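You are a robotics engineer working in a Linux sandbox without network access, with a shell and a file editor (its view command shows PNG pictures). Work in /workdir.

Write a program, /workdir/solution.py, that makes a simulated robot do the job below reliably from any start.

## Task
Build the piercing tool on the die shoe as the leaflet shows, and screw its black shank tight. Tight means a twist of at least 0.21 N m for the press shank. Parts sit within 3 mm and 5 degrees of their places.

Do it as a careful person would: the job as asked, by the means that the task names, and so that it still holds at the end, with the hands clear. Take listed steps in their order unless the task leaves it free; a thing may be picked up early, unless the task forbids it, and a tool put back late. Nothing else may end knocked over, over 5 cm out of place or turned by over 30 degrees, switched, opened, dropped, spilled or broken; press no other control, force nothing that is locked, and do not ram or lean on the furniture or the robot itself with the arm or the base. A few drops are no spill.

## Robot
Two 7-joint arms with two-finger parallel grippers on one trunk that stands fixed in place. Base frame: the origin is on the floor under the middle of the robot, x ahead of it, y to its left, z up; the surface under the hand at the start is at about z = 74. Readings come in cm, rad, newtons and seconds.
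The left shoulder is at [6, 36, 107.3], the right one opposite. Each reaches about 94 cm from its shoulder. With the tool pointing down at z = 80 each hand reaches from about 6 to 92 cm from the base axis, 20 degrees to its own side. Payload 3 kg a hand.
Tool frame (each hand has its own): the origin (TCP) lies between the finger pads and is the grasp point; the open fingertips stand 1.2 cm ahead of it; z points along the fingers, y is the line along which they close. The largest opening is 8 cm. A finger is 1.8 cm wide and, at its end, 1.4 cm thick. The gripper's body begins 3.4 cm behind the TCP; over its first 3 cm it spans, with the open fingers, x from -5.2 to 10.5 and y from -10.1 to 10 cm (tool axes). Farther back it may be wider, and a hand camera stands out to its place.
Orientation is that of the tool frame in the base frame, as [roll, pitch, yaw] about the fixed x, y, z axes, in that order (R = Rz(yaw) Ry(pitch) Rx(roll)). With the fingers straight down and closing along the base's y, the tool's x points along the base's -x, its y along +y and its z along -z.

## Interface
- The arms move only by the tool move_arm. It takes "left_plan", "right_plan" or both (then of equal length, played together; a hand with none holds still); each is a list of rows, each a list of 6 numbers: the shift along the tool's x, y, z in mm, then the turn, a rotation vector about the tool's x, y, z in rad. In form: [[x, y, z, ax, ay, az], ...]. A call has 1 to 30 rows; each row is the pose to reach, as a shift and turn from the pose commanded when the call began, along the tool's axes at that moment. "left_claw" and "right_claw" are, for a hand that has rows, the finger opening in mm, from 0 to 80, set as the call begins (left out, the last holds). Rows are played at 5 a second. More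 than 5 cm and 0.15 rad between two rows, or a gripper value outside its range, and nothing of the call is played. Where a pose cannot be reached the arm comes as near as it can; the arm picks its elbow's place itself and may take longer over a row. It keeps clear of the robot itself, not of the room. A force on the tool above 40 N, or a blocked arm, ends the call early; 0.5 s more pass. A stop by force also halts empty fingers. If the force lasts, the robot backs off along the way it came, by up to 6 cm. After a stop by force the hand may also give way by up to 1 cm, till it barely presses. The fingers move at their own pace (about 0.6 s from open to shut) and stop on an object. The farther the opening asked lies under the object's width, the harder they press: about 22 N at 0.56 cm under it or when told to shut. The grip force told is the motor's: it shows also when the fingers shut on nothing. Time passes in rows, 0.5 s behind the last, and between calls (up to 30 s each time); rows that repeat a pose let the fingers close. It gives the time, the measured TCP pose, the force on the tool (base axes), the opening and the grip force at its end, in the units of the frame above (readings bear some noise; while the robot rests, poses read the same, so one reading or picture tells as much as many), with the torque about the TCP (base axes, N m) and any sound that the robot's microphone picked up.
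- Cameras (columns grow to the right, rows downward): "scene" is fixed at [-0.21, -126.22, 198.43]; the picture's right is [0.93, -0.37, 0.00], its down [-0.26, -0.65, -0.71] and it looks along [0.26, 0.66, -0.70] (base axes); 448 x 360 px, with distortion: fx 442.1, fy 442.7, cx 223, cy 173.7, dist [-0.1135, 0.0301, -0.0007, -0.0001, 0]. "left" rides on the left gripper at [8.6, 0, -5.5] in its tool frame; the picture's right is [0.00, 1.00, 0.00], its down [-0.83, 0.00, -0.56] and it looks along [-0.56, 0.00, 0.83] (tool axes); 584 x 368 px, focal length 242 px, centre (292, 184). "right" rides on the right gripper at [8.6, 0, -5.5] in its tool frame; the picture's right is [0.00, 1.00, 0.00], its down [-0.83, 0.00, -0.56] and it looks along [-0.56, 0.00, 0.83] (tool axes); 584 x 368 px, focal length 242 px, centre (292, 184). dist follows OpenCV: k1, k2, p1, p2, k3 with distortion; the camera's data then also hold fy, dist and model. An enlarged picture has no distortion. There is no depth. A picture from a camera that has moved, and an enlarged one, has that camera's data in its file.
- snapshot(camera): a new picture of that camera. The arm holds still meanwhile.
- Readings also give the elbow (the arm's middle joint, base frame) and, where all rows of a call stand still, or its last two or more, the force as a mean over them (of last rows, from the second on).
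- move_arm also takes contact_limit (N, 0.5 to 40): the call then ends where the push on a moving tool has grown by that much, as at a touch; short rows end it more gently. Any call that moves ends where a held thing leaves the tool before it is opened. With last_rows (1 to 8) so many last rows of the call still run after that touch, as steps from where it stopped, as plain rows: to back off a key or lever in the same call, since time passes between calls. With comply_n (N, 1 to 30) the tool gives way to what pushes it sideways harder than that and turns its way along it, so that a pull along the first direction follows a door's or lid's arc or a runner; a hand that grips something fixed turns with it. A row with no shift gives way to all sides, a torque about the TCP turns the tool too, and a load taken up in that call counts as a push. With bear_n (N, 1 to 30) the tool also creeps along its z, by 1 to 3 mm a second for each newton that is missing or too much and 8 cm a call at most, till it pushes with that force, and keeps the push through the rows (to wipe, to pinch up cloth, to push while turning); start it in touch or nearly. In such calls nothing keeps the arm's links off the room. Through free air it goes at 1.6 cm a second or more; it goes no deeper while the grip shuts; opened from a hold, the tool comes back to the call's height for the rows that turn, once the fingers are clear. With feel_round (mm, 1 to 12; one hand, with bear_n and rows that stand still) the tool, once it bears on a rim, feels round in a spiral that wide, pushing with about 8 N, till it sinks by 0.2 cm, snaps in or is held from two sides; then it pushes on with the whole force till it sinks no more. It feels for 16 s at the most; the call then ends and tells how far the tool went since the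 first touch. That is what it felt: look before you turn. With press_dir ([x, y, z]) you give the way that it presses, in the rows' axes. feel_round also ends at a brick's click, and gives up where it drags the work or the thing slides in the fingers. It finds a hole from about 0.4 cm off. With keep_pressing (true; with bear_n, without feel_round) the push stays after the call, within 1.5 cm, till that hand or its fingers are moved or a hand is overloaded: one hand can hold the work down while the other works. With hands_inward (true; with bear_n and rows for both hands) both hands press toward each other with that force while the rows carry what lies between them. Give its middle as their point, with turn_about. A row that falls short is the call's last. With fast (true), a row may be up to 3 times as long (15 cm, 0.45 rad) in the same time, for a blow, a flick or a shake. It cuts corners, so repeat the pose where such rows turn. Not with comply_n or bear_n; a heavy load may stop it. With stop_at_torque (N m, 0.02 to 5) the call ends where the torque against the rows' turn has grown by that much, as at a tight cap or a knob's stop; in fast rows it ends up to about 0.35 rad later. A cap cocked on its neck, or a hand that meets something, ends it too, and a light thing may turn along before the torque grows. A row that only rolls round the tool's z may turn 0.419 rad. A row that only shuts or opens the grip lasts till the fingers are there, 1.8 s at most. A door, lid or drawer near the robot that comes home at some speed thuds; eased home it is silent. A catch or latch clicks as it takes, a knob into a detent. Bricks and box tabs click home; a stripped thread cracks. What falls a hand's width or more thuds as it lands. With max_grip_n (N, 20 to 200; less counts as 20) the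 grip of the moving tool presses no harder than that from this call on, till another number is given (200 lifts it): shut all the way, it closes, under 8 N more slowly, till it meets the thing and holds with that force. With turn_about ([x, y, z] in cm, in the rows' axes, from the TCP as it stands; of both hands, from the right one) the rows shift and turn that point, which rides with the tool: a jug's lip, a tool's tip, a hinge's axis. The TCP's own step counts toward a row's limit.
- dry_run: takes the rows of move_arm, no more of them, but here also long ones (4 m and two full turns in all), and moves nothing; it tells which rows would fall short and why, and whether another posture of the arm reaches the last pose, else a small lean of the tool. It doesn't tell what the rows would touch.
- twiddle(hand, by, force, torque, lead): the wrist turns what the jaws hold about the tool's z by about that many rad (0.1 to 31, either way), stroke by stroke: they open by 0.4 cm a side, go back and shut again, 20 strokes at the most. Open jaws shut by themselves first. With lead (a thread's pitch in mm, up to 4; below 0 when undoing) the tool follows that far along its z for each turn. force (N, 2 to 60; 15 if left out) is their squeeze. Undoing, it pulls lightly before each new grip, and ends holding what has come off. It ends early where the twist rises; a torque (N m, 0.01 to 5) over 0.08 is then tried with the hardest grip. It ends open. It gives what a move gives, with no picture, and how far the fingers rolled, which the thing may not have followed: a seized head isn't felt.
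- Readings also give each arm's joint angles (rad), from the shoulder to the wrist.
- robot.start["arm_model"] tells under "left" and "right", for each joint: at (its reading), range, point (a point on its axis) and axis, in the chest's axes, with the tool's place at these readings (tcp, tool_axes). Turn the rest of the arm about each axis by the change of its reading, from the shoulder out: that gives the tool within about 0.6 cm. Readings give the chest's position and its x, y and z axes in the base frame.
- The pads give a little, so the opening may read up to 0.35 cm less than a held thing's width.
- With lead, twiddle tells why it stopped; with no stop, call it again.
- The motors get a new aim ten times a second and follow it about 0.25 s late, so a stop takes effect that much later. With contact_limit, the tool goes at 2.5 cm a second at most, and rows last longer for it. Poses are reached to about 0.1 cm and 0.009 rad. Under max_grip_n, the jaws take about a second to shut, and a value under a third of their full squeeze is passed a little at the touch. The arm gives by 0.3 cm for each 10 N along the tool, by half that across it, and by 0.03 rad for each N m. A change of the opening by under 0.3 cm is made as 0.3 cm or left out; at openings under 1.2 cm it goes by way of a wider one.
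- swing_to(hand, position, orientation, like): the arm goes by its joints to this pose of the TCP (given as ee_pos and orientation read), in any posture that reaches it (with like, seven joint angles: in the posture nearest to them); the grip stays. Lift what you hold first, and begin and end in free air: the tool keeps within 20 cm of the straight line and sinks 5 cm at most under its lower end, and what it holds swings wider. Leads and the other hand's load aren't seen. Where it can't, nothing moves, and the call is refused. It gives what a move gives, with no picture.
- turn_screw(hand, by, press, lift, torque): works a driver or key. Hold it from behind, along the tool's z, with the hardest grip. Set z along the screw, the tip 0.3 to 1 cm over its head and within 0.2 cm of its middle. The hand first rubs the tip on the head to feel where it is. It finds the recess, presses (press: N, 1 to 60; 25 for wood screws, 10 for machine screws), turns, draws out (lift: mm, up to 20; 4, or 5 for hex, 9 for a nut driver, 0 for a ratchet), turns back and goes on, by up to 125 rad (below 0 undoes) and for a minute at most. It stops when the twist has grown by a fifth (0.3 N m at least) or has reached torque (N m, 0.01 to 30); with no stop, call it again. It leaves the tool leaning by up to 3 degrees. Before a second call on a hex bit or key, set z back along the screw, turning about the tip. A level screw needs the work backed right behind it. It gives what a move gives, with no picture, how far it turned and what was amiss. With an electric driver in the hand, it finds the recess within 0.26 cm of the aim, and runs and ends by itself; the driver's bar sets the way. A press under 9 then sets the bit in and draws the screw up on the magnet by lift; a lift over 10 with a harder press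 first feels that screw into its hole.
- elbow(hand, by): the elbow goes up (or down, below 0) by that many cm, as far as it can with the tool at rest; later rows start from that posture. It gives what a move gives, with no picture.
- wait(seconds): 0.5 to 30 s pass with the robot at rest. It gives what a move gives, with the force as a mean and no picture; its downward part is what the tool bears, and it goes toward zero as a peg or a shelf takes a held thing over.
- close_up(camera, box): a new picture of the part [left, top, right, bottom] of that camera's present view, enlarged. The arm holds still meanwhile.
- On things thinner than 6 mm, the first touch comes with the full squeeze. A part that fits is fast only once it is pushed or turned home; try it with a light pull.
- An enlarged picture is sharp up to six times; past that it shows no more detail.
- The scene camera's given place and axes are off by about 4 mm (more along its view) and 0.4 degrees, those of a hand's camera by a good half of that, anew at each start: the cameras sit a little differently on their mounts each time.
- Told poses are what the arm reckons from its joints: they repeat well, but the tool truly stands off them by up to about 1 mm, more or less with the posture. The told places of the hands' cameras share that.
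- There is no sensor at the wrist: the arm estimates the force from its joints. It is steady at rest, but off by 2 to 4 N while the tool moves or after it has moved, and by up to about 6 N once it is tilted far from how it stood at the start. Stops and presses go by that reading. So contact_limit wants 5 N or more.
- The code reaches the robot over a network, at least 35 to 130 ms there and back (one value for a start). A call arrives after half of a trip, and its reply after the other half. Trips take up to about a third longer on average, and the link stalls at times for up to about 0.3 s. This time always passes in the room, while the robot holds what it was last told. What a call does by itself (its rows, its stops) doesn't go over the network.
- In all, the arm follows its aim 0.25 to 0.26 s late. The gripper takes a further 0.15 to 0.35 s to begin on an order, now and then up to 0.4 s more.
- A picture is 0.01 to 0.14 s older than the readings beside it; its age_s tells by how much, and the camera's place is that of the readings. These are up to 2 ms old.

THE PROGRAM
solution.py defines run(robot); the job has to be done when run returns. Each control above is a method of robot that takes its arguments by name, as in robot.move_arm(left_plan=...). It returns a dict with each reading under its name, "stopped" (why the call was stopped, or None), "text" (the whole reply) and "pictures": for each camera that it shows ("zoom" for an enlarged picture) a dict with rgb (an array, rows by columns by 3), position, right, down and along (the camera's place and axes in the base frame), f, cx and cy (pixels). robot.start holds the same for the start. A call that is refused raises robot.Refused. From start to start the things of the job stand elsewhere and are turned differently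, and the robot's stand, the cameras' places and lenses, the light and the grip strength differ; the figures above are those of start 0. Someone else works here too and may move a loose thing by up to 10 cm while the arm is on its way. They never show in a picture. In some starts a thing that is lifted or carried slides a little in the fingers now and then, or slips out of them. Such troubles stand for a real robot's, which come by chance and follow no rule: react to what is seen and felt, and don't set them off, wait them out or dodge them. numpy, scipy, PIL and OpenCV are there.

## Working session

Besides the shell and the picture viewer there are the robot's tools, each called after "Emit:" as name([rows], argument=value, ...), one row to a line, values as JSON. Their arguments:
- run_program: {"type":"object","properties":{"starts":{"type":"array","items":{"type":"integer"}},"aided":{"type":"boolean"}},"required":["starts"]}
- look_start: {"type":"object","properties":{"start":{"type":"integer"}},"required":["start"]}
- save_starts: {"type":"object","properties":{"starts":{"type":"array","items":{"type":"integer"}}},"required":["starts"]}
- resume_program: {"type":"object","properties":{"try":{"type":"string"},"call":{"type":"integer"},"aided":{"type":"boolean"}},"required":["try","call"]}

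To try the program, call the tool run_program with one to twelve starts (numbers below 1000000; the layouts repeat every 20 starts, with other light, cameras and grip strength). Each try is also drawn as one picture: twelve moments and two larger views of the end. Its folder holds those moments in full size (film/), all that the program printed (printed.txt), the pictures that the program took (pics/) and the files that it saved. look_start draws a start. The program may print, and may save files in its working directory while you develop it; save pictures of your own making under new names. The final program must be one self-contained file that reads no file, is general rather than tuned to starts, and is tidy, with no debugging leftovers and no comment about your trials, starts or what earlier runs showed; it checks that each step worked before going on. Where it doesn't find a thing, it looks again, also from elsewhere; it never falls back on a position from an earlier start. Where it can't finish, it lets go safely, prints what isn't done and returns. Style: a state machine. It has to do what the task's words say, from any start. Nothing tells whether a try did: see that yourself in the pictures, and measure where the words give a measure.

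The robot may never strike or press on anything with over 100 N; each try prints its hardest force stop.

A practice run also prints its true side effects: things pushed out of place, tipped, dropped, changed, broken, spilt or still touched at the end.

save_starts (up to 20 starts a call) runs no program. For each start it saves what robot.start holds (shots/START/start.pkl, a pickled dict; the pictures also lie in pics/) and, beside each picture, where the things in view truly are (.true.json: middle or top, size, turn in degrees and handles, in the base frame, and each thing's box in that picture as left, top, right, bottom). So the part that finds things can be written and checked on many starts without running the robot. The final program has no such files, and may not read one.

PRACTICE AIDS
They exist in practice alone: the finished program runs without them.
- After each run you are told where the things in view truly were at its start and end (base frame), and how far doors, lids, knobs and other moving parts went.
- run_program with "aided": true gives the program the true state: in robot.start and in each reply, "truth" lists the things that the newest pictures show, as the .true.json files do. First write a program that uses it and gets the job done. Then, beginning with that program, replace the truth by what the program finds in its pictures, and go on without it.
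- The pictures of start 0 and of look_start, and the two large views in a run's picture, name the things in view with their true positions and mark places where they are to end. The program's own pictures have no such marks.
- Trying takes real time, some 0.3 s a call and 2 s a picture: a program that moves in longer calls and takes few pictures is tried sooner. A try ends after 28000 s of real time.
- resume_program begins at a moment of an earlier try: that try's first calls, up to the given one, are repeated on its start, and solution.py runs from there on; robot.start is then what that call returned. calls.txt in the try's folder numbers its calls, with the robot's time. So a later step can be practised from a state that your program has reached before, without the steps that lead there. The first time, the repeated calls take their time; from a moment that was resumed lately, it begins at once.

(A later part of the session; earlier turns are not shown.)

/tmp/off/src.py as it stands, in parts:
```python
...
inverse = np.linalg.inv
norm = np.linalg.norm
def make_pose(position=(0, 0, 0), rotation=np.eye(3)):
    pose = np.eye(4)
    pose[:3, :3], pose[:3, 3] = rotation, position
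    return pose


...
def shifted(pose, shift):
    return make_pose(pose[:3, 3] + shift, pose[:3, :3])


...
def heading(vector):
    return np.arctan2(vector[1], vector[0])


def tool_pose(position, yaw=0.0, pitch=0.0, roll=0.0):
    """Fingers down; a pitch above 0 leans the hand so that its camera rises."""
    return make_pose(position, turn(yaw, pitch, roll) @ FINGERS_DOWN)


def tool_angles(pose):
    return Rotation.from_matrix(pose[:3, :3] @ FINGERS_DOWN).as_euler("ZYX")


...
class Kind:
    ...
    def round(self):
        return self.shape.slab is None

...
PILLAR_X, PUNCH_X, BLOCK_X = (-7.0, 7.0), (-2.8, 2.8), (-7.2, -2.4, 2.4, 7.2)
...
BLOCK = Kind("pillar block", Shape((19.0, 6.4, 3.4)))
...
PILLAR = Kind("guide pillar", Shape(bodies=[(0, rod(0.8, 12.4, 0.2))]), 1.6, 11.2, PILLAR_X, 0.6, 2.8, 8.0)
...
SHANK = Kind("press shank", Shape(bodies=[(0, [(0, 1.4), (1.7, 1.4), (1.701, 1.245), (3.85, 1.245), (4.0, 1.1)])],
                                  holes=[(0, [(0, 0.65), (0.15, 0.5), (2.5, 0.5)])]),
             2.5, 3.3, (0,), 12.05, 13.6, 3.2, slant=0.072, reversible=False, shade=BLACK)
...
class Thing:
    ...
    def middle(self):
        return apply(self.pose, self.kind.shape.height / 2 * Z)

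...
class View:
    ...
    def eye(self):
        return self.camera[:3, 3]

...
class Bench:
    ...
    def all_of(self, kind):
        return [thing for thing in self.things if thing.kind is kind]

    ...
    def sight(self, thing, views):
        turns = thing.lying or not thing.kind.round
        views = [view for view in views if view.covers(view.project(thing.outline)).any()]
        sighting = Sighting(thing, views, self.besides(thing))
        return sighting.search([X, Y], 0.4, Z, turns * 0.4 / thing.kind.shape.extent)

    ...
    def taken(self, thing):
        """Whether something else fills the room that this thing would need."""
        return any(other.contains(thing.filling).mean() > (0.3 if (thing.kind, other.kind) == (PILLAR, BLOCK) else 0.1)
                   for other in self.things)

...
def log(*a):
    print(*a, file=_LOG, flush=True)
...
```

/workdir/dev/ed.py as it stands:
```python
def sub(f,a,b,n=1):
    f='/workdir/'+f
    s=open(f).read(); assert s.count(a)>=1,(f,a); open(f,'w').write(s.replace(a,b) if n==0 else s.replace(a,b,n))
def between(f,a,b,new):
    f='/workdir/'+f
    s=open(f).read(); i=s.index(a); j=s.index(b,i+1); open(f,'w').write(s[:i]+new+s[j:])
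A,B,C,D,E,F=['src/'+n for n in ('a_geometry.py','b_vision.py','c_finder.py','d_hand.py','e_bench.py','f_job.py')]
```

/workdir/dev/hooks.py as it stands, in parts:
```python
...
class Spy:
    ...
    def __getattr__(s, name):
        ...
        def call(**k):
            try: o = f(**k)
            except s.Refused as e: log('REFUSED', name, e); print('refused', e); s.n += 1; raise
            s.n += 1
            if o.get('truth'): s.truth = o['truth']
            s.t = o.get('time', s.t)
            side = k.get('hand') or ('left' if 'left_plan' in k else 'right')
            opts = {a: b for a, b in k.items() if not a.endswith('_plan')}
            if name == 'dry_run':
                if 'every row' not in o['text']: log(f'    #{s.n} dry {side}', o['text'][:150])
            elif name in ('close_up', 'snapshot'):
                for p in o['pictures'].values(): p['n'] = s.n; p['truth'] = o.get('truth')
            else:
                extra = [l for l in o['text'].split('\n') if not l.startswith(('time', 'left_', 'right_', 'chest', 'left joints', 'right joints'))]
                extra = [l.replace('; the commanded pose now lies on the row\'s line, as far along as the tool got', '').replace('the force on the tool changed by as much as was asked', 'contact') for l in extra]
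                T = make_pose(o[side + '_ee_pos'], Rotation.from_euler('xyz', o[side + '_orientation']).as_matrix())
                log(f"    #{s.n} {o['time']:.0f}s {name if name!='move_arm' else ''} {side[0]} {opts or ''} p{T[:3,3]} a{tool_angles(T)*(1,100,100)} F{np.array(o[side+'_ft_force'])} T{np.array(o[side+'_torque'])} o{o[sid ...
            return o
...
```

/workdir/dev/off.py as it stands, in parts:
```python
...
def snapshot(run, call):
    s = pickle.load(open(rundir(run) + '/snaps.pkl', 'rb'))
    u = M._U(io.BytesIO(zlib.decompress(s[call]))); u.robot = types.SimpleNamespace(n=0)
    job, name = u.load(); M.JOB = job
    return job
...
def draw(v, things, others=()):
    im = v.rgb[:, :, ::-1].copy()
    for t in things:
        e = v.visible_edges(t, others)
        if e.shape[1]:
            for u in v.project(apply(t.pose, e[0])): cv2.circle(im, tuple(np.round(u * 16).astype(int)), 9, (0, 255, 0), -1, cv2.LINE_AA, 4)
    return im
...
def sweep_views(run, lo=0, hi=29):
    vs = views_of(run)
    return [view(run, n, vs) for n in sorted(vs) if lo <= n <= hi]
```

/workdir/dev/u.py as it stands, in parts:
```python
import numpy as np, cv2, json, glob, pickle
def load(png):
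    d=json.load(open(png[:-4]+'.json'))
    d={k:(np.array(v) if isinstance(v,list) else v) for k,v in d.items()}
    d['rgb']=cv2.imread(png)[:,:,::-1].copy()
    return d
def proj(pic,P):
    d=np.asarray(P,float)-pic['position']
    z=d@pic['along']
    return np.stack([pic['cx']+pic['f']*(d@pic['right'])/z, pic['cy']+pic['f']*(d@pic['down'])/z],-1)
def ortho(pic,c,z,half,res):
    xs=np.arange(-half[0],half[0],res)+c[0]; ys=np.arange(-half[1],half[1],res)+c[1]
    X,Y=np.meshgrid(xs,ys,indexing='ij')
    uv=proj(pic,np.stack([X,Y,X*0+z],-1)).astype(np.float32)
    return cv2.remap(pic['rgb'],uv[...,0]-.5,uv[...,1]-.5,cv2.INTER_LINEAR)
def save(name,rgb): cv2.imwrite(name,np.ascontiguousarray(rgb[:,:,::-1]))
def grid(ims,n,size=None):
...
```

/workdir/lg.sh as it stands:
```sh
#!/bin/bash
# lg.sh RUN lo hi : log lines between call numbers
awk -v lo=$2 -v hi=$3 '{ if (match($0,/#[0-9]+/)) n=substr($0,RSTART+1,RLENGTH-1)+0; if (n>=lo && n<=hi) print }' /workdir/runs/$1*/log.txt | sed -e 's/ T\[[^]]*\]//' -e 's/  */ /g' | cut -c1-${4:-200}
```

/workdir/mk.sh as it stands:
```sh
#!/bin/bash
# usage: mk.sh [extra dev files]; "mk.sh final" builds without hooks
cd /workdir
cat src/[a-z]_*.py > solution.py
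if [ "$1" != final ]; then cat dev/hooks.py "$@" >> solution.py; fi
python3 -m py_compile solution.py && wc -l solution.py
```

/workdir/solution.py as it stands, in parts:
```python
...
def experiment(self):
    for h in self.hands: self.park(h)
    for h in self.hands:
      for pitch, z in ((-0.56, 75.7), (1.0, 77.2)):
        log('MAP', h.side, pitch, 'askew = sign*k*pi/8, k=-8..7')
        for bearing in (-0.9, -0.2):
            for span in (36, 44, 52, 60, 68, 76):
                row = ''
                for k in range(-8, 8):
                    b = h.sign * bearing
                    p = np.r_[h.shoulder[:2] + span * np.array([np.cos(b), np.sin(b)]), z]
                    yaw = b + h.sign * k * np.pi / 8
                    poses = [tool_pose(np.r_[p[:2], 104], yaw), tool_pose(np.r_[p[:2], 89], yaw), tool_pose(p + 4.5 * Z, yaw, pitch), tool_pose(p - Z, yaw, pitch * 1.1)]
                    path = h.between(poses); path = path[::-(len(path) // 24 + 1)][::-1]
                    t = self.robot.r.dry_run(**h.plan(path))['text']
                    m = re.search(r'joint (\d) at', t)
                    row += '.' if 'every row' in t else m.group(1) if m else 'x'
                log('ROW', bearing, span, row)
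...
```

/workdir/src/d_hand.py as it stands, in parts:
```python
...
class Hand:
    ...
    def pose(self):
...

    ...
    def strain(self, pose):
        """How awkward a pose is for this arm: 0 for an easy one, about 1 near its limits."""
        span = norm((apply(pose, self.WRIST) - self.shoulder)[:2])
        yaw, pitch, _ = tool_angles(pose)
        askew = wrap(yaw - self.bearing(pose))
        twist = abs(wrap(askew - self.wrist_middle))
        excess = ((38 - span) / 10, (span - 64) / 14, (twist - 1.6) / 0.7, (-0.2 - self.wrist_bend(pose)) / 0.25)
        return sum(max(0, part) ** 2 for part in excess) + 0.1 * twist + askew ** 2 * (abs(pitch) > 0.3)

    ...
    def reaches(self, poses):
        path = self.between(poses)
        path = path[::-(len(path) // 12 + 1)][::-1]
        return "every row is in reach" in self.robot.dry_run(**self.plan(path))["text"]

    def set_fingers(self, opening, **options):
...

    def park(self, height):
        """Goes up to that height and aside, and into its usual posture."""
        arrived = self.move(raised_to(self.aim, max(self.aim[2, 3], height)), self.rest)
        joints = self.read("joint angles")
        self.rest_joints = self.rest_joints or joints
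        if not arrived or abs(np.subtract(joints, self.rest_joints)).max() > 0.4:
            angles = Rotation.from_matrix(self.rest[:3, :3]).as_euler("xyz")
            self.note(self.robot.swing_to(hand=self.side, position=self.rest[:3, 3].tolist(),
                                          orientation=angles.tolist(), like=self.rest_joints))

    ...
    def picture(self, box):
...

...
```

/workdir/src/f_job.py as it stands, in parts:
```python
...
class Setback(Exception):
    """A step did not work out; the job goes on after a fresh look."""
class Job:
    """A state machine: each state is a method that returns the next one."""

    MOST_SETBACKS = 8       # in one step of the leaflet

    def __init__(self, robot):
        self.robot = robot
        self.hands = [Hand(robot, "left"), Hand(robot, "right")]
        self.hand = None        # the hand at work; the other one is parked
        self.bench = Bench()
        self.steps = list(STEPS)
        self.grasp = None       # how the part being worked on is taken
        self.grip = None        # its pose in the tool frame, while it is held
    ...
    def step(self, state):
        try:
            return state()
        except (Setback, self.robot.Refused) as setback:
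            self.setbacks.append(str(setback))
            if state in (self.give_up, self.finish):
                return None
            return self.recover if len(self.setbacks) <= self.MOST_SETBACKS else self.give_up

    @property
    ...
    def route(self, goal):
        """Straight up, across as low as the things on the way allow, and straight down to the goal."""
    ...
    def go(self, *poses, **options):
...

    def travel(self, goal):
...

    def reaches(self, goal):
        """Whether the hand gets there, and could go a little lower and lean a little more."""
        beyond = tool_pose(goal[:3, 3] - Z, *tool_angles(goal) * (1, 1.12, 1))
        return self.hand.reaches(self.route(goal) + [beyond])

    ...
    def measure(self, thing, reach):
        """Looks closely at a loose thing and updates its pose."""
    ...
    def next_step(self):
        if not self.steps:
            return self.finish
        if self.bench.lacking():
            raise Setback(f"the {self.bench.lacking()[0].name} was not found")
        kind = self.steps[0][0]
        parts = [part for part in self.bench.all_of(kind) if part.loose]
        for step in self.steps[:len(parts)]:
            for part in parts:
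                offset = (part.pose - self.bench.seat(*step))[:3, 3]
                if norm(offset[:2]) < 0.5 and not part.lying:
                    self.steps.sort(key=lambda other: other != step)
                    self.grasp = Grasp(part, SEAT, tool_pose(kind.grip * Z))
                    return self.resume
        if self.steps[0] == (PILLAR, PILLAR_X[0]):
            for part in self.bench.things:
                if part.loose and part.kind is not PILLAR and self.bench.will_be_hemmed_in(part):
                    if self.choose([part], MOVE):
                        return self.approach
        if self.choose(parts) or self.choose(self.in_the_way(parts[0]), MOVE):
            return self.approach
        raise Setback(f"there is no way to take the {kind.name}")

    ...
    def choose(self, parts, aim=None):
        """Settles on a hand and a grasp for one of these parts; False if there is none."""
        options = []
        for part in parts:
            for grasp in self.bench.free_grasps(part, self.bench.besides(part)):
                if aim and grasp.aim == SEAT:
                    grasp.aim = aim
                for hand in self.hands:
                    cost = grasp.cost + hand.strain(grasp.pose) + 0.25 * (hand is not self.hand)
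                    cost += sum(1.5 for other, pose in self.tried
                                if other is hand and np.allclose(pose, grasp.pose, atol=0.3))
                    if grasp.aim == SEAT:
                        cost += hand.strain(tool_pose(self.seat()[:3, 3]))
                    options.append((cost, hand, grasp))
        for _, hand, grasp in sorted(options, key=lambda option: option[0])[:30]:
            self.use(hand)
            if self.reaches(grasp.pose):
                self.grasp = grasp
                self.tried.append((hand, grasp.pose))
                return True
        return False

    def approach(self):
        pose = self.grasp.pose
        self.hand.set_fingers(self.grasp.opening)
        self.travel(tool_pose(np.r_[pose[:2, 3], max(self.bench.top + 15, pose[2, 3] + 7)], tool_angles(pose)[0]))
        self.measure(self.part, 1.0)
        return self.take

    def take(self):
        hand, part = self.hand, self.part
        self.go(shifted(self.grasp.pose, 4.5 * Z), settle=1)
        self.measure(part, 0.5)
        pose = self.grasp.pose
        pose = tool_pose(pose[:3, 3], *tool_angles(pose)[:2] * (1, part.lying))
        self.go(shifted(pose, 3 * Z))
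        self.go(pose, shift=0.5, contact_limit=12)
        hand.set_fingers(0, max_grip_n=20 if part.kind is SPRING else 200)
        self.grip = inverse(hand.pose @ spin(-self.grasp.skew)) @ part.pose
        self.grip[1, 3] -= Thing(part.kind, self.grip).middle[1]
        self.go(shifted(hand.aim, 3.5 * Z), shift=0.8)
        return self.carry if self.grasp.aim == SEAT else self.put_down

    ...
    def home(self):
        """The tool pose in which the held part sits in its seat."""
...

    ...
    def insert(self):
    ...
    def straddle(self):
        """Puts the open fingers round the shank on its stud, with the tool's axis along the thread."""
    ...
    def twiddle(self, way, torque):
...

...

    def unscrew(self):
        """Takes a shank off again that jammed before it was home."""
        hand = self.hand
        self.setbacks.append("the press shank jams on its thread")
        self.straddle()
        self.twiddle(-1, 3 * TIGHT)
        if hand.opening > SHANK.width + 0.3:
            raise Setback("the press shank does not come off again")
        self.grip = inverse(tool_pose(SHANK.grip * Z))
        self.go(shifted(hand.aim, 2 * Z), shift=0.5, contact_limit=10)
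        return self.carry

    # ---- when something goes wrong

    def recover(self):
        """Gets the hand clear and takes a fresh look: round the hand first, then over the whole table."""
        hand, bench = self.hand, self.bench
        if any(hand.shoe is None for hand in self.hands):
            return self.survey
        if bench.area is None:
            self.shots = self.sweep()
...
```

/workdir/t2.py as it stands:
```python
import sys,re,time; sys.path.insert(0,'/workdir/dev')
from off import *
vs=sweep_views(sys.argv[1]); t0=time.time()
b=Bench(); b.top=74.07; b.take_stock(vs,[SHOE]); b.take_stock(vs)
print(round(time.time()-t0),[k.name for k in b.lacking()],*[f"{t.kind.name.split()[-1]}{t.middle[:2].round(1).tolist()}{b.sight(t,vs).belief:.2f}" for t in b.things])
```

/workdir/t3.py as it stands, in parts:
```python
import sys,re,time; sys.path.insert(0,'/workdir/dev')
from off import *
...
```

```bash
cd /workdir; python3 - <<'EOF'
import sys; sys.path.insert(0,'/workdir/dev')
from ed import *
sub(D,'+ askew ** 2 * (abs(pitch) > 0.3)','+ 0.1 * askew ** 2 * (abs(pitch) > 0.3)')
sub(D,'path = path[::-(len(path) // 12 + 1)][::-1]','path = path[::-(len(path) // 24 + 1)][::-1]')
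between(F,'    def reaches(self, goal):','    def park(','''    def reaches(self, *poses):
        """Whether the hand gets through these poses, and could then go a little lower and lean a little more."""
        beyond = tool_pose(poses[-1][:3, 3] - Z, *tool_angles(poses[-1]) * (1, 1.1, 1))
        return self.hand.reaches([*self.route(poses[0]), *poses[1:], beyond])

''')
sub(F,'''            if self.reaches(grasp.pose):
''','''            if self.reaches(self.lookout(grasp), shifted(grasp.pose, 4.5 * Z)):
''')
sub(F,'''        beyond = tool_pose(poses[-1][:3, 3] - Z, *tool_angles(poses[-1]) * (1, 1.1, 1))''','''        beyond = tool_pose(poses[-1][:3, 3] - Z, *tool_angles(poses[-1]) * (1, 1.1, 1))''')
sub(F,'self.reaches(self.lookout(grasp), shifted(grasp.pose, 4.5 * Z))','self.reaches(self.lookout(grasp), shifted(grasp.pose, 4.5 * Z), grasp.pose)')
between(F,'    def approach(self):','    def take(self):','''    def lookout(self, grasp):
        """The upright pose over a grasp from which the part is first measured."""
        x, y, z = grasp.pose[:3, 3]
        return tool_pose((x, y, max(self.bench.top + 15, z + 7)), tool_angles(grasp.pose)[0])

    def approach(self):
        self.hand.set_fingers(self.grasp.opening)
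        self.travel(self.lookout(self.grasp))
        self.measure(self.part, 1.0)
        return self.take

''')
sub(F,'''            if state in (self.give_up, self.finish):
                return None
            return self.recover if len(self.setbacks) <= self.MOST_SETBACKS else self.give_up
''','''            if state in (self.give_up, self.finish):
                return None
            return self.recover if len(self.setbacks) <= self.MOST_SETBACKS else self.give_up
''')
sub(F,'''    MOST_SETBACKS = 8       # in one step of the leaflet
''','''    MOST_SETBACKS, MOST_PICKS = 8, 16       # in one step of the leaflet
''')
sub(F,'''        kind = self.steps[0][0]
        parts = [part''','''        kind = self.steps[0][0]
        if len(self.tried) >= self.MOST_PICKS:
            self.setbacks.append(f"the {kind.name} could not be got into a good grip")
            return self.give_up
        parts = [part''')
between(F,'    def unscrew(self):','    # ---- when something','''    def unscrew(self):
        """Takes a shank off again that jammed before it was home."""
        self.straddle()
        self.twiddle(-1, 2 * TIGHT)
        self.grip = inverse(tool_pose(SHANK.grip * Z))
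        self.go(shifted(self.hand.aim, 1.5 * Z), shift=0.5, contact_limit=10)
        raise Setback("the press shank jammed on its thread")

''')
EOF
cat > dev/x.py <<'EOF'
def experiment(self):
    h = self.hand
    def yaw():
        p = h.picture((200, 100, 400, 226)); t = [t for t in p['truth'] or [] if t['name'] in ('press shank', 'blue top plate', 'punch plate')]
        return [(x['yaw'], x['centre'][2]) for x in t]
    log('Y', yaw())
    for tq in (0.2, 0.3, 0.45, 0.6, 0.9):
        t = self.twiddle(1, tq); log('Y', tq, yaw(), t.split('\n')[-3:])
Job.probe = experiment
TIGHT = 0.12
EOF
./mk.sh dev/x.py
```

```text
1620 solution.py
```

Emit:
run_program(starts=[0], aided=true)

```text
start 0: the program ran to its end; ended at 510 s after 366 calls; force stops 1, the hardest at 40 N; side effects: none; picture: runs/029_start0/film.png
truly, at the start (base frame, cm): guide pillar middle [45.6, 15.7, 80.8], turned -124.0 degrees; die button middle [23.7, 17.6, 75.2], turned 143.0 degrees; bronze pillar collar middle [25.9, -16.8, 74.8], turned 118.0 degrees; red rubber spring middle [55.8, 16.8, 75.5], turned 99.0 degrees; piercing punch middle [31.0, -6.5, 77.1], turned -14.0 degrees; guide pillar middle [42.9, 11.7, 80.8], turned -124.0 degrees; die button middle [60.0, 2.1, 75.2], turned -27.0 degrees; bronze pillar collar middle [37.4, 29.7, 74.8], turned -125.0 degrees; red rubber spring middle [26.9, 7.6, 75.5], turned -51.0 degrees; piercing punch middle [52.1, 27.1, 77.1], turned 173.0 degrees; yellow stripper plate middle [56.0, -10.5, 74.5], turned 107.0 degrees; punch plate middle [35.8, -40.0, 76.6], turned -71.0 degrees; blue top plate middle [54.7, -43.8, 74.6], turned 174.0 degrees; press shank middle [31.4, -18.2, 75.4], turned -101.0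 degrees; pillar block middle [41.5, 9.7, 75.7], turned -124.0 degrees; carton middle [82.3, 37.6, 76.2], turned -89.0 degrees
truly, at the end (base frame, cm): guide pillar middle [42.0, -8.0, 80.8], turned 135.0 degrees; die button middle [42.0, -17.8, 76.8], turned 147.0 degrees; bronze pillar collar middle [42.0, -8.0, 77.6], turned -76.0 degrees; red rubber spring middle [55.8, 16.8, 75.5], turned 99.0 degrees; piercing punch middle [31.0, -6.5, 77.1], turned -14.0 degrees; guide pillar middle [42.0, -22.0, 80.8], turned -60.0 degrees; die button middle [42.0, -12.2, 76.8], turned 21.0 degrees; bronze pillar collar middle [42.0, -22.0, 77.6], turned -81.0 degrees; piercing punch middle [52.1, 27.1, 77.1], turned 173.0 degrees; yellow stripper plate middle [50.0, -12.4, 74.5], turned 94.0 degrees; punch plate middle [35.8, -40.0, 76.6], turned -71.0 degrees; blue top plate middle [54.7, -43.8, 74.6], turned 174.0 degrees; press shank middle [31.4, -18.2, 75.4], turned -101.0 degrees
setback 66 the die button is not where it was
setback 219 the guide pillar is not where it was
setback 233 the guide pillar is not where it was
setback 340 the yellow stripper plate slipped out
setback 350 there is no way to take the yellow stripper plate
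setback 358 there is no way to take the yellow stripper plate
setback 366 there is no way to take the yellow stripper plate
```

```bash
cd /workdir; cat > sm.sh <<'EOF'
#!/bin/bash
# sm.sh RUN... : one-line story of each run
for r in "$@"; do for d in /workdir/runs/$r*; do echo -n "$(basename $d): "; awk '/^STATE take/{a=$0; sub(/ #.*/,"",a); n=split(a,w," "); printf "%s%s ", substr(w[n-1],1,4), (w[n]=="seat"?"":"(" w[n] ")")} /^STATE (press|resume|unscrew|give_up|finish)/{printf "<%s> ", $2} /^SETBACK/{sub(/SETBACK the /,""); printf "[%s #%s] ", $0, c} /^Traceback/{printf "CRASH "} /^ *#[0-9]+/{c=substr($1,2)} /would fall short/{printf "d "} END{print ""}' $d/log.txt; done; done
EOF
chmod +x sm.sh; ./sm.sh 029; grep -E "^Y|twiddle" runs/029*/log.txt | sed -e 's/{.hand.*}//' | cut -c1-260
```

```text
029_start0: butt [die button is not where it was #65] butt <press> d d d d d d d d d d d d d d d d d d d d d d d d d d d d d d d spri(move) d d d d d d d d d butt <press> pill [guide pillar is not where it was #218] [guide pillar is not where it was #232] pill coll coll plat [yellow stripper plate slipped out #340] [SETBACK there is no way to take the yellow stripper plate #350] [SETBACK there is no way to take the yellow stripper plate #358] [SETBACK there is no way to take the yellow stripper plate #366] 
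```

```bash
cd /workdir; grep "dry" runs/029*/log.txt | cut -c1-175 | awk 'NR%5==1'; ./lg.sh 029 100 108 170 | grep -v dry; echo; ./lg.sh 029 213 219 170; ./lg.sh 029 229 233 170;  echo; ./lg.sh 029 318 342 230
```

```text
    #109 dry right right hand would fall short: row 17 (row 17: the arm would meet the other arm; short by 2.8 cm and 0.07 rad; another posture of the arm reaches the la
    #114 dry right right hand would fall short: row 18 (row 18: the arm would meet the other arm; short by 3.0 cm and 0.052 rad; another posture of the arm reaches the l
    #119 dry right right hand would fall short: row 13, 14, 15, 16, 17 (row 13: the arm would meet the robot's body; short by 1.7 cm and 1.449 rad; another posture of th
    #124 dry right right hand would fall short: row 17 (row 17: the arm would meet the robot's body; short by 3.3 cm and 0.0 rad; another posture of the arm reaches the 
    #130 dry left left hand would fall short: row 8, 9, 10, 11, 12, 13, 14, 15 (row 8: joint 2, 4 at its end (1 is at the shoulder); short by 3.5 cm and 0.087 rad; anot
    #135 dry left left hand would fall short: row 6, 7, 8, 9, 10, 11, 12, 13, 14 (row 6: joint 4 at its end (1 is at the shoulder); short by 4.0 cm and 0.14 rad; anothe
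    #140 dry left left hand would fall short: row 16 (row 16: the arm would meet the robot's body; short by 2.9 cm and 0.0 rad; another posture of the arm reaches the l
    #163 dry right right hand would fall short: row 17 (row 17: the arm would meet the other arm; short by 2.6 cm and 0.087 rad; another posture of the arm reaches the l
 #100 172s l p[ 41.97 -12.29 79.62] a[ 0. 0. -0.04] F[-4.4 6.4 20.4] o0.0 g16.4 el129
 #101 173s l p[ 41.94 -12.27 79.51] a[ 0. 0. -0.04] F[-5.1 7.5 21.8] o0.0 g16.6 el129
 #102 175s l p[ 41.95 -12.29 79.36] a[ 0. 0. -0.04] F[-5.2 7.2 22.8] o0.0 g16.6 el129
 #103 176s l p[ 41.94 -12.27 79.19] a[ 0. 0. -0.04] F[-4.7 6.9 22. ] o0.0 g16.4 el129
 #104 178s l p[ 41.89 -12.24 91.54] a[ 0. -0.2 -0.16] F[ 0.3 -1.7 -0.8] o0.0 g16.8 el134
 #105 179s l {'left_claw': 30.999999999999996} p[ 41.89 -12.24 91.52] a[ 0. -0.2 -0.16] F[ 0.3 -1.7 -0.8] o3.12 g0.0 el134
STATE check die button seat #105 real 163 cpu 44
 SEE height_over_seat die button sc 0.82 n [180] at [ 41.93 -12.27 75.51] d [ 0.02 -0.03 -0.06] r [-0.2 0.28 -0. ]
STATE next_step die button seat #106 real 164 cpu 44
 #107 184s l p[ 37.98 61.98 109.2 ] a[-0. -0.2 -0.86] F[-0.8 -0.1 1.4] o3.12 g0.0 el132
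 #108 186s swing_to l {'hand': 'left', 'position': [38.0, 62.0, 109.29], 'orientation': [3.141592653589793, 0.0, 3.141592653589793], 'like': [-0.218, -0.469, -0.417, 2.44

 #213 294s r {'right_claw': 23.0} p[41.9 -8.02 85.67] a[ 0. -0.3 0.16] F[-0.4 -0.5 0.8] o2.32 g0.1 el135 stops so far: 1, the hardest at 40 N
 #214 296s r p[41.89 -8. 91.67] a[ 0. -0.3 0.26] F[0.2 0.4 0.2] o2.32 g0.1 el137 stops so far: 1, the hardest at 40 N
STATE check guide pillar seat #214 real 277 cpu 49
 SEE height_over_seat guide pillar sc 0.81 n [164] at [42.07 -8.01 74.65] d [0.06 0. 0.02] r [-0.22 -0.52 -0. ]
STATE next_step guide pillar seat #215 real 278 cpu 49
STATE approach guide pillar seat #216 real 278 cpu 49
 #217 297s r {'right_claw': 28.0} p[41.89 -8. 91.67] a[ 0. -0.3 0.26] F[0.2 0.4 0.1] o2.8 g0.1 el137 stops so far: 1, the hardest at 40 N
 #218 301s r p[ 33.48 -34. 92.25] a[ 0.78 0.4 -0.06] F[-2.7 0.1 1.5] o2.8 g0.0 el132 stops so far: 1, the hardest at 40 N
 SEE measure guide pillar sc 0.10 n [166] at [ 32.42 -34.42 74.04] d [-1.15 -0.37 -0. ] r [ 0.25 0.01 -0. ]
SETBACK the guide pillar is not where it was
STATE recover guide pillar seat #219 real 281 cpu 50
 #229 320s swing_to r {'hand': 'right', 'position': [38.0, -62.0, 109.29], 'orientation': [3.141592653589793, 0.0, 3.141592653589793], 'like': [-0.26, -0.466, -0.38, 2.45
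STATE next_step #229 real 296 cpu 55
STATE approach guide pillar stand #230 real 297 cpu 55
 #231 321s r {'right_claw': 28.0} p[ 37.99 -61.99 109.31] a[-0. -0.5 0.36] F[0.1 1. 0.9] o2.8 g0.1 el139 stops so far: 1, the hardest at 40 N
 #232 324s r p[ 37.34 -56.75 89.01] a[1.58 0.5 0.36] F[-0.9 1.6 -0.6] o2.8 g0.1 el140 stops so far: 1, the hardest at 40 N
 SEE measure guide pillar sc -0.03 n [187] at [ 37.47 -49.65 74.84] d [ 0.04 -0.99 -0. ] r [ 0.03 -0.01 -0.76]
SETBACK the guide pillar is not where it was
STATE recover guide pillar stand #233 real 299 cpu 55

 #319 453s l p[ 41.9 -22.03 90.34] a[-0.27 0.3 -0.36] F[ 0.2 -0.9 0.7] o2.52 g21.4 el129 stops so far: 1, the hardest at 40 N
STATE insert bronze collar seat #319 real 425 cpu 74
 SEE measure_grip bronze collar sc 0.85 n [158] at [ 41.91 -22.05 88.92] d [ 0.02 -0.01 0.01] r [-0.11 -0.03 0. ]
 GRIP [ 0. -0. 1.43] was [0.02 0. 1.44] turn [ 0.1 -0.05 -0. ]
 #321 454s l p[ 41.95 -22.07 89.49] a[-0.27 0.3 -0.36] F[1.2 0.9 0. ] o2.52 g22.4 el128 stops so far: 1, the hardest at 40 N
 #322 455s l p[ 41.83 -22.01 88.78] a[-0.27 0.3 -0.36] F[ 0.1 -0.3 1.5] o2.52 g21.9 el128 stops so far: 1, the hardest at 40 N
 #323 459s l {'contact_limit': 12} p[ 41.85 -22.08 83.87] a[-0.27 0.3 -0.36] F[-0.1 -0.1 1.2] o2.52 g22.0 el126 stops so far: 1, the hardest at 40 N
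 #324 460s l {'left_claw': 33.0} p[ 41.84 -22.08 83.88] a[-0.26 0.3 -0.36] F[-0.1 -0.6 2.2] o3.32 g0.0 el126 stops so far: 1, the hardest at 40 N
 #325 461s l p[ 41.91 -22.01 91.44] a[-0.26 0.3 -0.36] F[-1.2 -0.8 0.3] o3.32 g0.1 el129 stops so far: 1, the hardest at 40 N
STATE check bronze collar seat #325 real 437 cpu 74
 SEE height_over_seat bronze collar sc 0.86 n [168] at [ 41.9 -22.06 76.77] d [ 0.01 -0.02 -0.01] r [-0.15 -0.27 0. ]
STATE next_step bronze collar seat #326 real 437 cpu 74
STATE approach yellow stripper plate seat #327 real 438 cpu 74
 #328 463s l {'left_claw': 52.0} p[ 41.91 -22.02 91.42] a[-0.26 0.3 -0.36] F[-1.3 -0.8 0.2] o5.24 g0.1 el129 stops so far: 1, the hardest at 40 N
 #329 466s l p[ 55.7 -10.04 88.98] a[-1.27 0.7 -0.56] F[-0.8 -0.9 1.6] o5.24 g0.0 el129 stops so far: 1, the hardest at 40 N
 SEE measure yellow stripper plate sc 0.89 n [259, 234] at [ 55.87 -10.55 73.98] d [-0.01 0.07 0.01] r [ 0.04 0.01 -0.38]
STATE take yellow stripper plate seat #331 real 442 cpu 75
 #332 468s l p[55.73 -9.91 79.74] a[-1.27 0.5 -0.36] F[ 1.5 -0.8 1.4] o5.24 g0.0 el124 stops so far: 1, the hardest at 40 N
 SEE measure yellow stripper plate sc 0.83 n [255, 242] at [ 55.88 -10.57 73.96] d [ 0.01 -0.02 -0.02] r [0.11 0.03 0.04]
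 #335 469s l p[55.65 -9.98 78.35] a[-1.27 -0.2 0.16] F[ 0.7 -1.2 1.2] o5.24 g0.0 el124 stops so far: 1, the hardest at 40 N
 #336 471s l {'contact_limit': 12} p[55.64 -9.99 75.36] a[-1.27 -0.1 0.16] F[ 0. -0.2 2. ] o5.24 g0.1 el122 stops so far: 1, the hardest at 40 N
 #337 472s l {'left_claw': 0.0, 'max_grip_n': 200} p[55.63 -9.98 75.35] a[-1.27 -0.1 0.36] F[-1. -0.1 2. ] o4.0 g22.0 el122 stops so far: 1, the hardest at 40 N
 #338 474s l p[55.65 -9.92 78.75] a[-1.27 -0.1 0.36] F[ 0.1 0.7 -5.6] o4.0 g21.6 el124 stops so far: 1, the hardest at 40 N
STATE carry yellow stripper plate seat #338 real 451 cpu 75
 #340 476s l p[ 45.87 -13.02 90.78] a[-1.49 -0.5 0.06] F[0. 0.3 0.3] o0.0 g0.1 el132 stops so far: 1, the hardest at 40 N stopped in row 6 (left hand): the held thing left the tool; the commanded pose is now the measured one
SETBACK the yellow stripper plate slipped out
STATE recover yellow stripper plate seat #340 real 454 cpu 75
 #341 477s l {'left_claw': 52.0} p[ 45.84 -13.04 90.81] a[-1.49 -0.5 0.06] F[ 0.2 -0.6 1.2] o5.24 g0.0 el132 stops so far: 1, the hardest at 40 N
 #342 479s l p[ 45.83 -13.02 103.93] a[-1.49 -0.5 0.06] F[ 1.5 -0.7 0.7] o5.24 g0.0 el136 stops so far: 1, the hardest at 40 N
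```

```bash
cd /workdir; sed -i "s/| cut -c1/| sed -e 's\/ stops so far.*at [0-9]* N\/\/' | cut -c1/" lg.sh; sed -i "s/'chest', 'left joints'/'chest', 'stops so far', 'left joints'/" dev/hooks.py; grep -n "hardest" runs/029*/log.txt | head -1 | cut -c1-400; ./lg.sh 029 138 200 150 | grep -v "dry\|claw\|SEE\|GRIP" | head -50
```

```text
181:    #193 268s  r  p[ 42.01 -17.85  79.26] a[ 0.78  0.   -0.04] F[-0.1 -0.5  1.4] T[0.23 0.11 0.01] o1.0 g0.2 el134 stops so far: 1, the hardest at 40 N stopped in row 3 (right hand): the force on the tool passed its limit at 40 N (the readings are from after the stop); the commanded pose is now the measured one
STATE approach red spring move #141 real 179 cpu 44
 #143 199s l p[26.66 7.63 89.02] a[-1.57 -0.2 0.16] F[ 0.4 -0.4 1.4] o4.4 g0.0 el118
STATE take red spring move #144 real 184 cpu 45
 #145 201s l p[26.8 7.68 80.91] a[-1.57 -0.2 0.16] F[ 0. -0.3 2.6] o4.4 g0.0 el116
 #147 202s l p[26.8 7.63 79.39] a[-1.57 -0.2 0.16] F[ 0.3 -0.9 1.4] o4.4 g0.1 el118
 #148 204s l {'contact_limit': 12} p[26.84 7.64 76.45] a[-1.57 -0.2 0.36] F[-0.7 -1. 0.4] o4.4 g0.0 el118
 #150 207s l p[26.83 7.63 79.92] a[-1.57 0. -0.36] F[0.6 0. 0.2] o2.8 g21.1 el120
STATE put_down red spring move #150 real 190 cpu 45
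 #153 213s l p[53.65 7.16 77.67] a[-1.18 0.5 -0.86] F[-0.9 -1.7 2. ] o2.8 g21.5 el113
 #154 215s l {'contact_limit': 8} p[53.61 7.17 76.46] a[-1.17 0.7 -0.86] F[ 0.9 -0.9 2.9] o2.8 g21.6 el113 stopped in row 6 (left hand): contact
 #156 218s l p[53.71 7.18 91.44] a[-1.17 0.7 -0.86] F[-0.7 -0.7 1.4] o3.92 g0.1 el119
STATE next_step red spring move #156 real 203 cpu 47
 #157 222s l p[ 38.3 62.17 109.28] a[-0. 0.5 -0.16] F[ 0.2 -1.2 1.7] o3.92 g0.1 el131
 #158 226s swing_to l {'hand': 'left', 'position': [38.0, 62.0, 109.29], 'orientation': [3.141592653589793, 0.0, 3.141592653589793], 'like': [-0.218, 
STATE approach die button seat #168 real 212 cpu 47
 #170 236s r p[25.76 6.02 84.01] a[ 0.68 0. -0.16] F[ 0.4 -0.2 2.4] o3.56 g0.0 el125
 #171 239s r p[23.62 17.39 89. ] a[ 0.79 0.4 -0.26] F[-1.2 0.6 0. ] o3.56 g0.0 el132
STATE take die button seat #172 real 218 cpu 48
 #173 240s r p[23.74 17.59 81.09] a[ 0.79 -0.4 -0.16] F[0.7 1.7 0.2] o3.56 g0.1 el128
 #175 241s r p[23.78 17.62 79.61] a[ 0.79 -0.4 -0.16] F[-0.7 0.6 0.9] o3.56 g0.0 el127
 #176 243s r {'contact_limit': 12} p[23.73 17.68 76.65] a[ 0.79 -0.4 -0.16] F[0.1 0.4 1.4] o3.56 g0.0 el125
 #178 246s r p[23.73 17.6 80.09] a[ 0.79 -0.2 -0.16] F[-1.2 1. -1.2] o2.32 g22.1 el127
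STATE carry die button seat #178 real 223 cpu 48
 #180 250s r p[ 42.07 -17.75 81.41] a[ 0.79 0.2 -0.04] F[ 0. -0.9 1.4] o2.32 g21.7 el135
STATE insert die button seat #180 real 228 cpu 48
 #182 251s r p[ 42.04 -17.83 80.57] a[ 0.79 0. -0.04] F[0.4 1.7 1.2] o2.32 g21.6 el135
 #183 252s r p[ 42.03 -17.84 79.84] a[ 0.79 0. -0.04] F[-0.2 1.2 1.6] o2.32 g21.7 el134
 #184 254s r {'contact_limit': 8} p[ 42.09 -17.78 78.78] a[ 0.78 0. -0.04] F[ 0.6 0.1 -1.6] o2.32 g21.7 el133 stopped in row 8 (right hand): contact
 #186 257s r p[ 42. -17.75 91.59] a[ 0.78 0. -0.04] F[-0.3 0.7 0.4] o3.12 g0.1 el138
STATE press die button seat #186 real 235 cpu 48
 #188 260s r p[ 42.05 -17.86 80.79] a[ 0.78 0. -0.04] F[-1.6 -0.1 0.9] o0.0 g16.3 el135
 #189 263s r p[ 42. -17.89 79.75] a[ 0.78 0. -0.04] F[-3.2 -0.9 7.1] o0.0 g16.5 el134
 #190 265s r p[ 41.99 -17.87 79.66] a[ 0.78 0. -0.04] F[-2.7 -2.6 11.3] o0.0 g16.4 el134
 #191 266s r p[ 42.01 -17.84 79.47] a[ 0.78 0. -0.04] F[-3.5 -3.4 11.6] o0.0 g16.2 el134
 #192 268s r p[ 41.99 -17.85 79.34] a[0.78 0. 0.16] F[-3.8 -2.3 13.3] o0.0 g16.2 el134
 #193 268s r p[ 42.01 -17.85 79.26] a[ 0.78 0. -0.04] F[-0.1 -0.5 1.4] o1.0 g0.2 el134 (the readings are from after the stop); the commanded pose is n
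 #194 270s r p[ 42.03 -17.83 91.49] a[0.78 0. 0.16] F[-1.1 -0.3 2.6] o0.0 g0.0 el138
STATE check die button seat #195 real 256 cpu 48
STATE next_step die button seat #196 real 256 cpu 48
STATE approach guide pillar seat #197 real 257 cpu 49
 #199 278s r p[45.49 15.61 92.85] a[1.76 0.4 0.16] F[ 0.5 -0.1 0.5] o2.8 g0.0 el130
STATE take guide pillar seat #200 real 261 cpu 49
```

View /workdir/runs/029_start0/film.png

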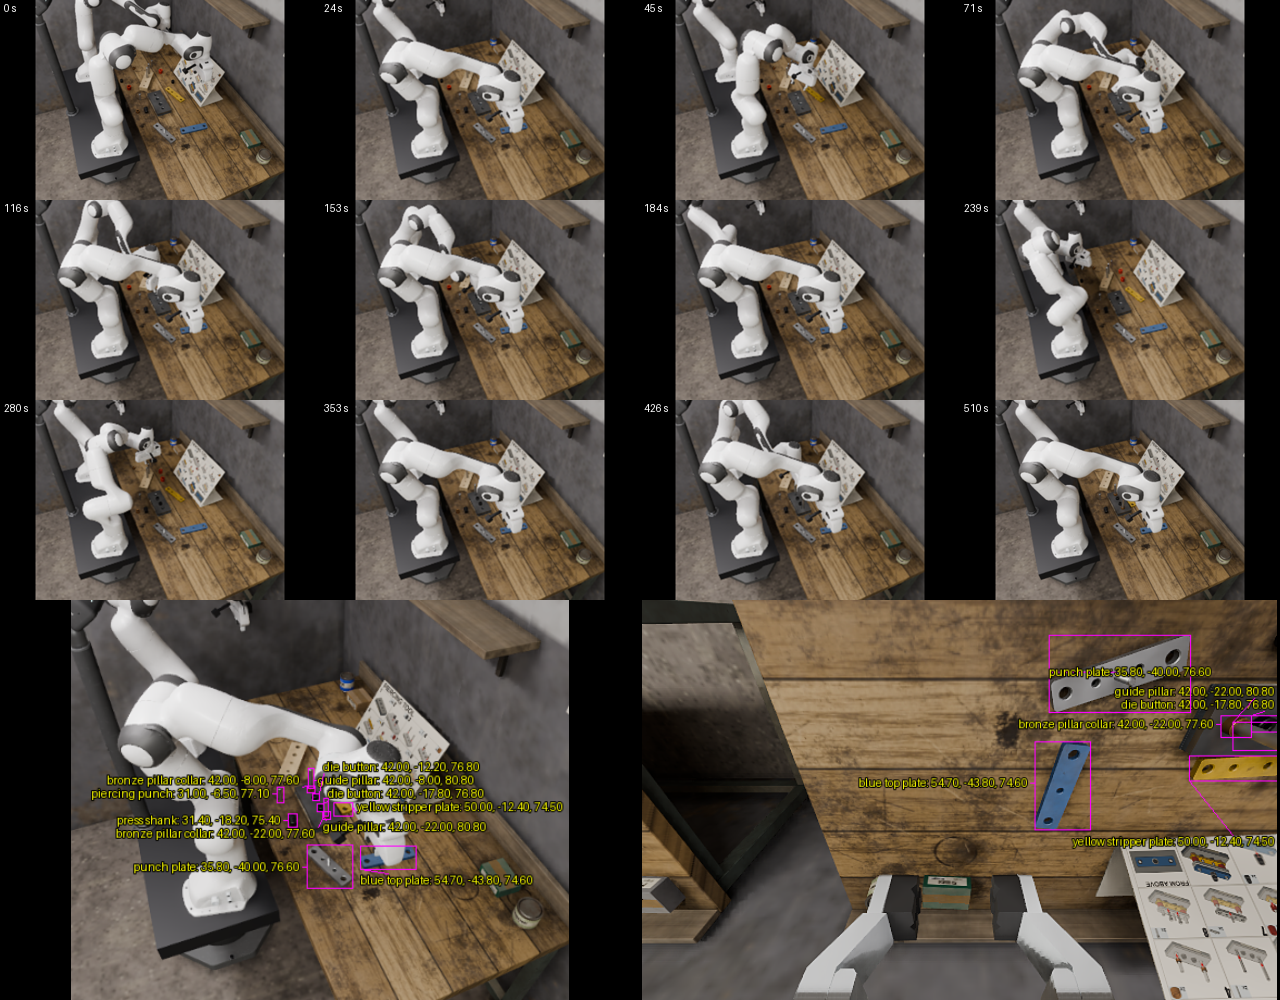

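```bash
cd /workdir; ./lg.sh 029 65 80 110 | grep -v claw; cat > t3.py <<'EOF'
import sys,re,time; sys.path.insert(0,'/workdir/dev')
from off import *
for call,hi in ((66,76),(219,229),(233,260)):
    job=snapshot('029',call); b=job.bench; vs=sweep_views('029',call+1,hi)[:3]
    print(call,len(vs),*[f"{t.kind.name.split()[-1]}{t.middle[:2].round().astype(int).tolist()}{b.sight(t,vs).belief:.2f}n{[e.shape[1] for v,e in b.sight(t,vs).shown]}" for t in b.things if t.kind.seats and len(b.sight(t,vs).shown)>1])
for call in (197,230):
    job=snapshot('029',call); b=job.bench; vs=sweep_views('029',0,call)
    print(call,[(t.middle.round(1).tolist(),t.lying) for t in b.all_of(PILLAR)])
EOF
python3 t3.py; python3 - <<'EOF'
import json,glob,numpy as np
rows=[]
for s in range(20):
    seen={}
    for f in glob.glob(f'/workdir/shots/{s}/**/*.true.json',recursive=True):
        d=json.load(open(f)); d=d if isinstance(d,list) else d.get('things',d)
        for t in d:
            c=t.get('centre') or t.get('middle')
            if c and any(k in t['name'] for k in ('pillar','button','spring','punch','plate','shank')): seen[t['name'],round(c[0]),round(c[1])]=c
    for (n,_,_),c in seen.items():
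        sp=sorted(np.hypot(c[0]-6,c[1]-y) for y in (36,-36))
        if sp[0]<31: rows.append((round(sp[0]),round(sp[1]),s,n.split()[-1],round(c[0]),round(c[1])))
print(len(rows),sorted(rows))
EOF
```

```text
 #65 122s l p[59.9 1.95 81.08] a[-0.26 0.2 -0.36] F[ 0. -0.9 -0.2] o3.6 g0.1 el128
 SEE measure die button sc -0.06 n [201] at [59.83 1.75 73.96] d [-0.1 -0.23 -0. ] r [ 0. 0. -0.]
SETBACK the die button is not where it was
STATE recover die button seat #66 real 113 cpu 41
 #68 125s l p[ 59.9 1.95 103.93] a[-0.26 0.2 -0.36] F[ 0.2 -1.4 1.4] o3.6 g0.1 el135
 #69 127s l p[50.09 -7.1 99.77] a[-0. 34.7 0.36] F[0. 0.1 1.7] o3.6 g0.0 el133
 #71 129s l p[58.5 1.95 99.44] a[-0. 41.7 -0.06] F[-1.7 0.7 1.4] o3.6 g0.1 el130
 #73 130s l p[ 50.43 10.96 100.22] a[-0. 29.7 0.36] F[-1.2 -0.3 -0.7] o3.6 g0.1 el138
 #75 135s l p[ 37.9 61.99 109.31] a[-0. 0.5 -0.56] F[ 1.1 -1.7 1.6] o3.6 g0.0 el138
STATE next_step #75 real 122 cpu 43
STATE approach die button seat #76 real 122 cpu 43
 #78 143s l p[58.18 11.01 88.93] a[-0.78 0.2 -0.06] F[-0.1 -0.4 0.8] o3.6 g0.1 el134
 SEE measure die button sc 0.88 n [204] at [58.18 11.14 73.96] d [ 0.16 0.14 -0.02] r [ 0.02 -0.03 0. ]
STATE take die button seat #79 real 127 cpu 43
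 #80 144s l p[58.32 11.25 81.1 ] a[-0.78 0.2 -0.06] F[-0.2 -0.7 -0.1] o3.6 g0.2 el131
 SEE measure die button sc 0.87 n [201] at [58.22 11.11 73.95] d [ 0.04 -0.04 -0. ] r [ 0.04 -0.01 0. ]
66 3 plate[56, -11]0.85n[498, 474, 369] button[60, 2]-0.06n[174, 211, 201] spring[56, 17]0.83n[189, 258, 259] pillar[46, 16]0.58n[137, 153]
219 3 plate[55, -44]0.86n[152, 272, 153] plate[36, -40]0.81n[457, 548, 524] collar[26, -17]0.91n[237, 55] button[42, -18]0.99n[172, 172] shank[32, -18]0.47n[210, 212, 59] pillar[34, -34]0.00n[175, 188, 174] button[42, -12]0.96n[171, 147]
233 3 plate[55, -44]0.86n[153, 274, 168] plate[36, -40]0.74n[601, 462, 239] pillar[37, -55]0.14n[173, 172, 185]
197 [([33.6, -34.1, 80.2], np.False_), ([45.5, 15.6, 80.8], np.False_)]
230 [([42.0, -8.0, 80.9], np.False_), ([37.5, -54.9, 74.8], np.True_)]
26 [(22, 72, 17, 'collar', 28, 33), (23, 67, 18, 'plate', 27, -27), (24, 64, 12, 'shank', 27, -24), (24, 66, 15, 'button', 28, 26), (24, 66, 18, 'punch', 28, 26), (24, 74, 17, 'plate', 30, -34), (25, 67, 3, 'plate', 30, -27), (26, 56, 0, 'button', 24, 18), (26, 63, 4, 'punch', 28, 23), (26, 70, 11, 'plate', 31, -29), (27, 58, 12, 'collar', 26, -18), (27, 59, 18, 'button', 28, 19), (27, 60, 16, 'punch', 28, 20), (27, 62, 16, 'collar', 29, -22), (27, 82, 16, 'plate', 32, -42), (28, 56, 0, 'collar', 26, -17), (28, 65, 17, 'punch', 32, 24), (28, 70, 7, 'spring', 33, 29), (29, 58, 17, 'button', 29, -18), (29, 70, 2, 'button', 34, 28), (29, 72, 1, 'spring', 34, 30), (29, 75, 4, 'spring', 35, 33), (29, 78, 7, 'punch', 35, 37), (30, 63, 1, 'collar', 32, 21), (30, 68, 2, 'plate', 34, -26), (30, 82, 0, 'plate', 36, -40)]
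```

```bash
cd /workdir; python3 t2.py 029; cat > t3.py <<'EOF'
import sys,re,time; sys.path.insert(0,'/workdir/dev')
from off import *
job=snapshot('029',61); b=job.bench; vs=sweep_views('029')
for t in b.all_of(PILLAR): s=b.sight(t,vs); print(t.middle,s.belief,[(v.eye.round().tolist(),e.shape[1]) for v,e in s.shown])
blk=b.all_of(BLOCK)[0]; print(blk.middle, heading(blk.pose[:3,0]))
b.things=[t for t in b.things if t.kind is not PILLAR]; ims=[]
for x in BLOCK_X:
    s=b.sight(Thing(PILLAR,blk.pose@make_pose((x,0,.6))),vs); print(x,s.pose[:3,3],s.belief,len(s.shown),b.taken(Thing(PILLAR,s.pose)))
    if norm(s.pose[:2,3]-(42.9,11.7))<1: ims=[draw(v,[Thing(PILLAR,s.pose),blk],b.things) for v,e in s.shown]
cv2.imwrite('/workdir/pics/m.png',grid(ims[:6],3))
EOF
grep STATE runs/029*/log.txt | head -5;  python3 t3.py
```

```text
34 [] shoe[42.0, -15.1]0.70 leaflet[77.4, -7.1]0.95 plate[54.6, -43.9]0.92 plate[35.8, -40.1]0.85 plate[55.9, -10.6]0.81 block[41.5, 9.6]0.77 button[59.9, 1.9]1.11 collar[25.9, -16.9]0.90 spring[26.8, 7.6]0.84 spring[55.6, 16.7]0.82 punch[30.9, -6.6]0.75 collar[37.3, 29.6]0.72 punch[51.9, 26.9]0.64 button[23.7, 17.4]0.64 shank[31.4, -18.3]0.59 pillar[33.4, -34.0]0.54 pillar[51.7, -51.6]0.51
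STATE survey  #0 real 0 cpu 0
STATE calibrate  #29 real 31 cpu 7
STATE find_parts  #60 real 69 cpu 11
STATE next_step  #60 real 97 cpu 41
STATE approach die button seat #61 real 109 cpu 41
[ 33.4  -34.05  80.18] 0.5394852650015678 [([33.0, -36.0, 114.0], 165), ([33.0, -12.0, 114.0], 93)]
[45.53 15.61 80.78] 0.5314751261004386 [([33.0, 36.0, 114.0], 115), ([44.0, 36.0, 114.0], 71), ([44.0, 12.0, 114.0], 153), ([33.0, 12.0, 114.0], 120)]
[41.48  9.64 75.68] 0.9702969309345391
-7.2 [37.12  3.96 74.58] 0.06985303269814837 4 False
-2.4 [39.9   8.01 74.58] 0.056934684922521704 4 False
2.4 [42.8  11.72 74.58] 0.44890619162475487 4 False
7.2 [45.53 15.61 74.58] 0.5314751261003589 4 False
```

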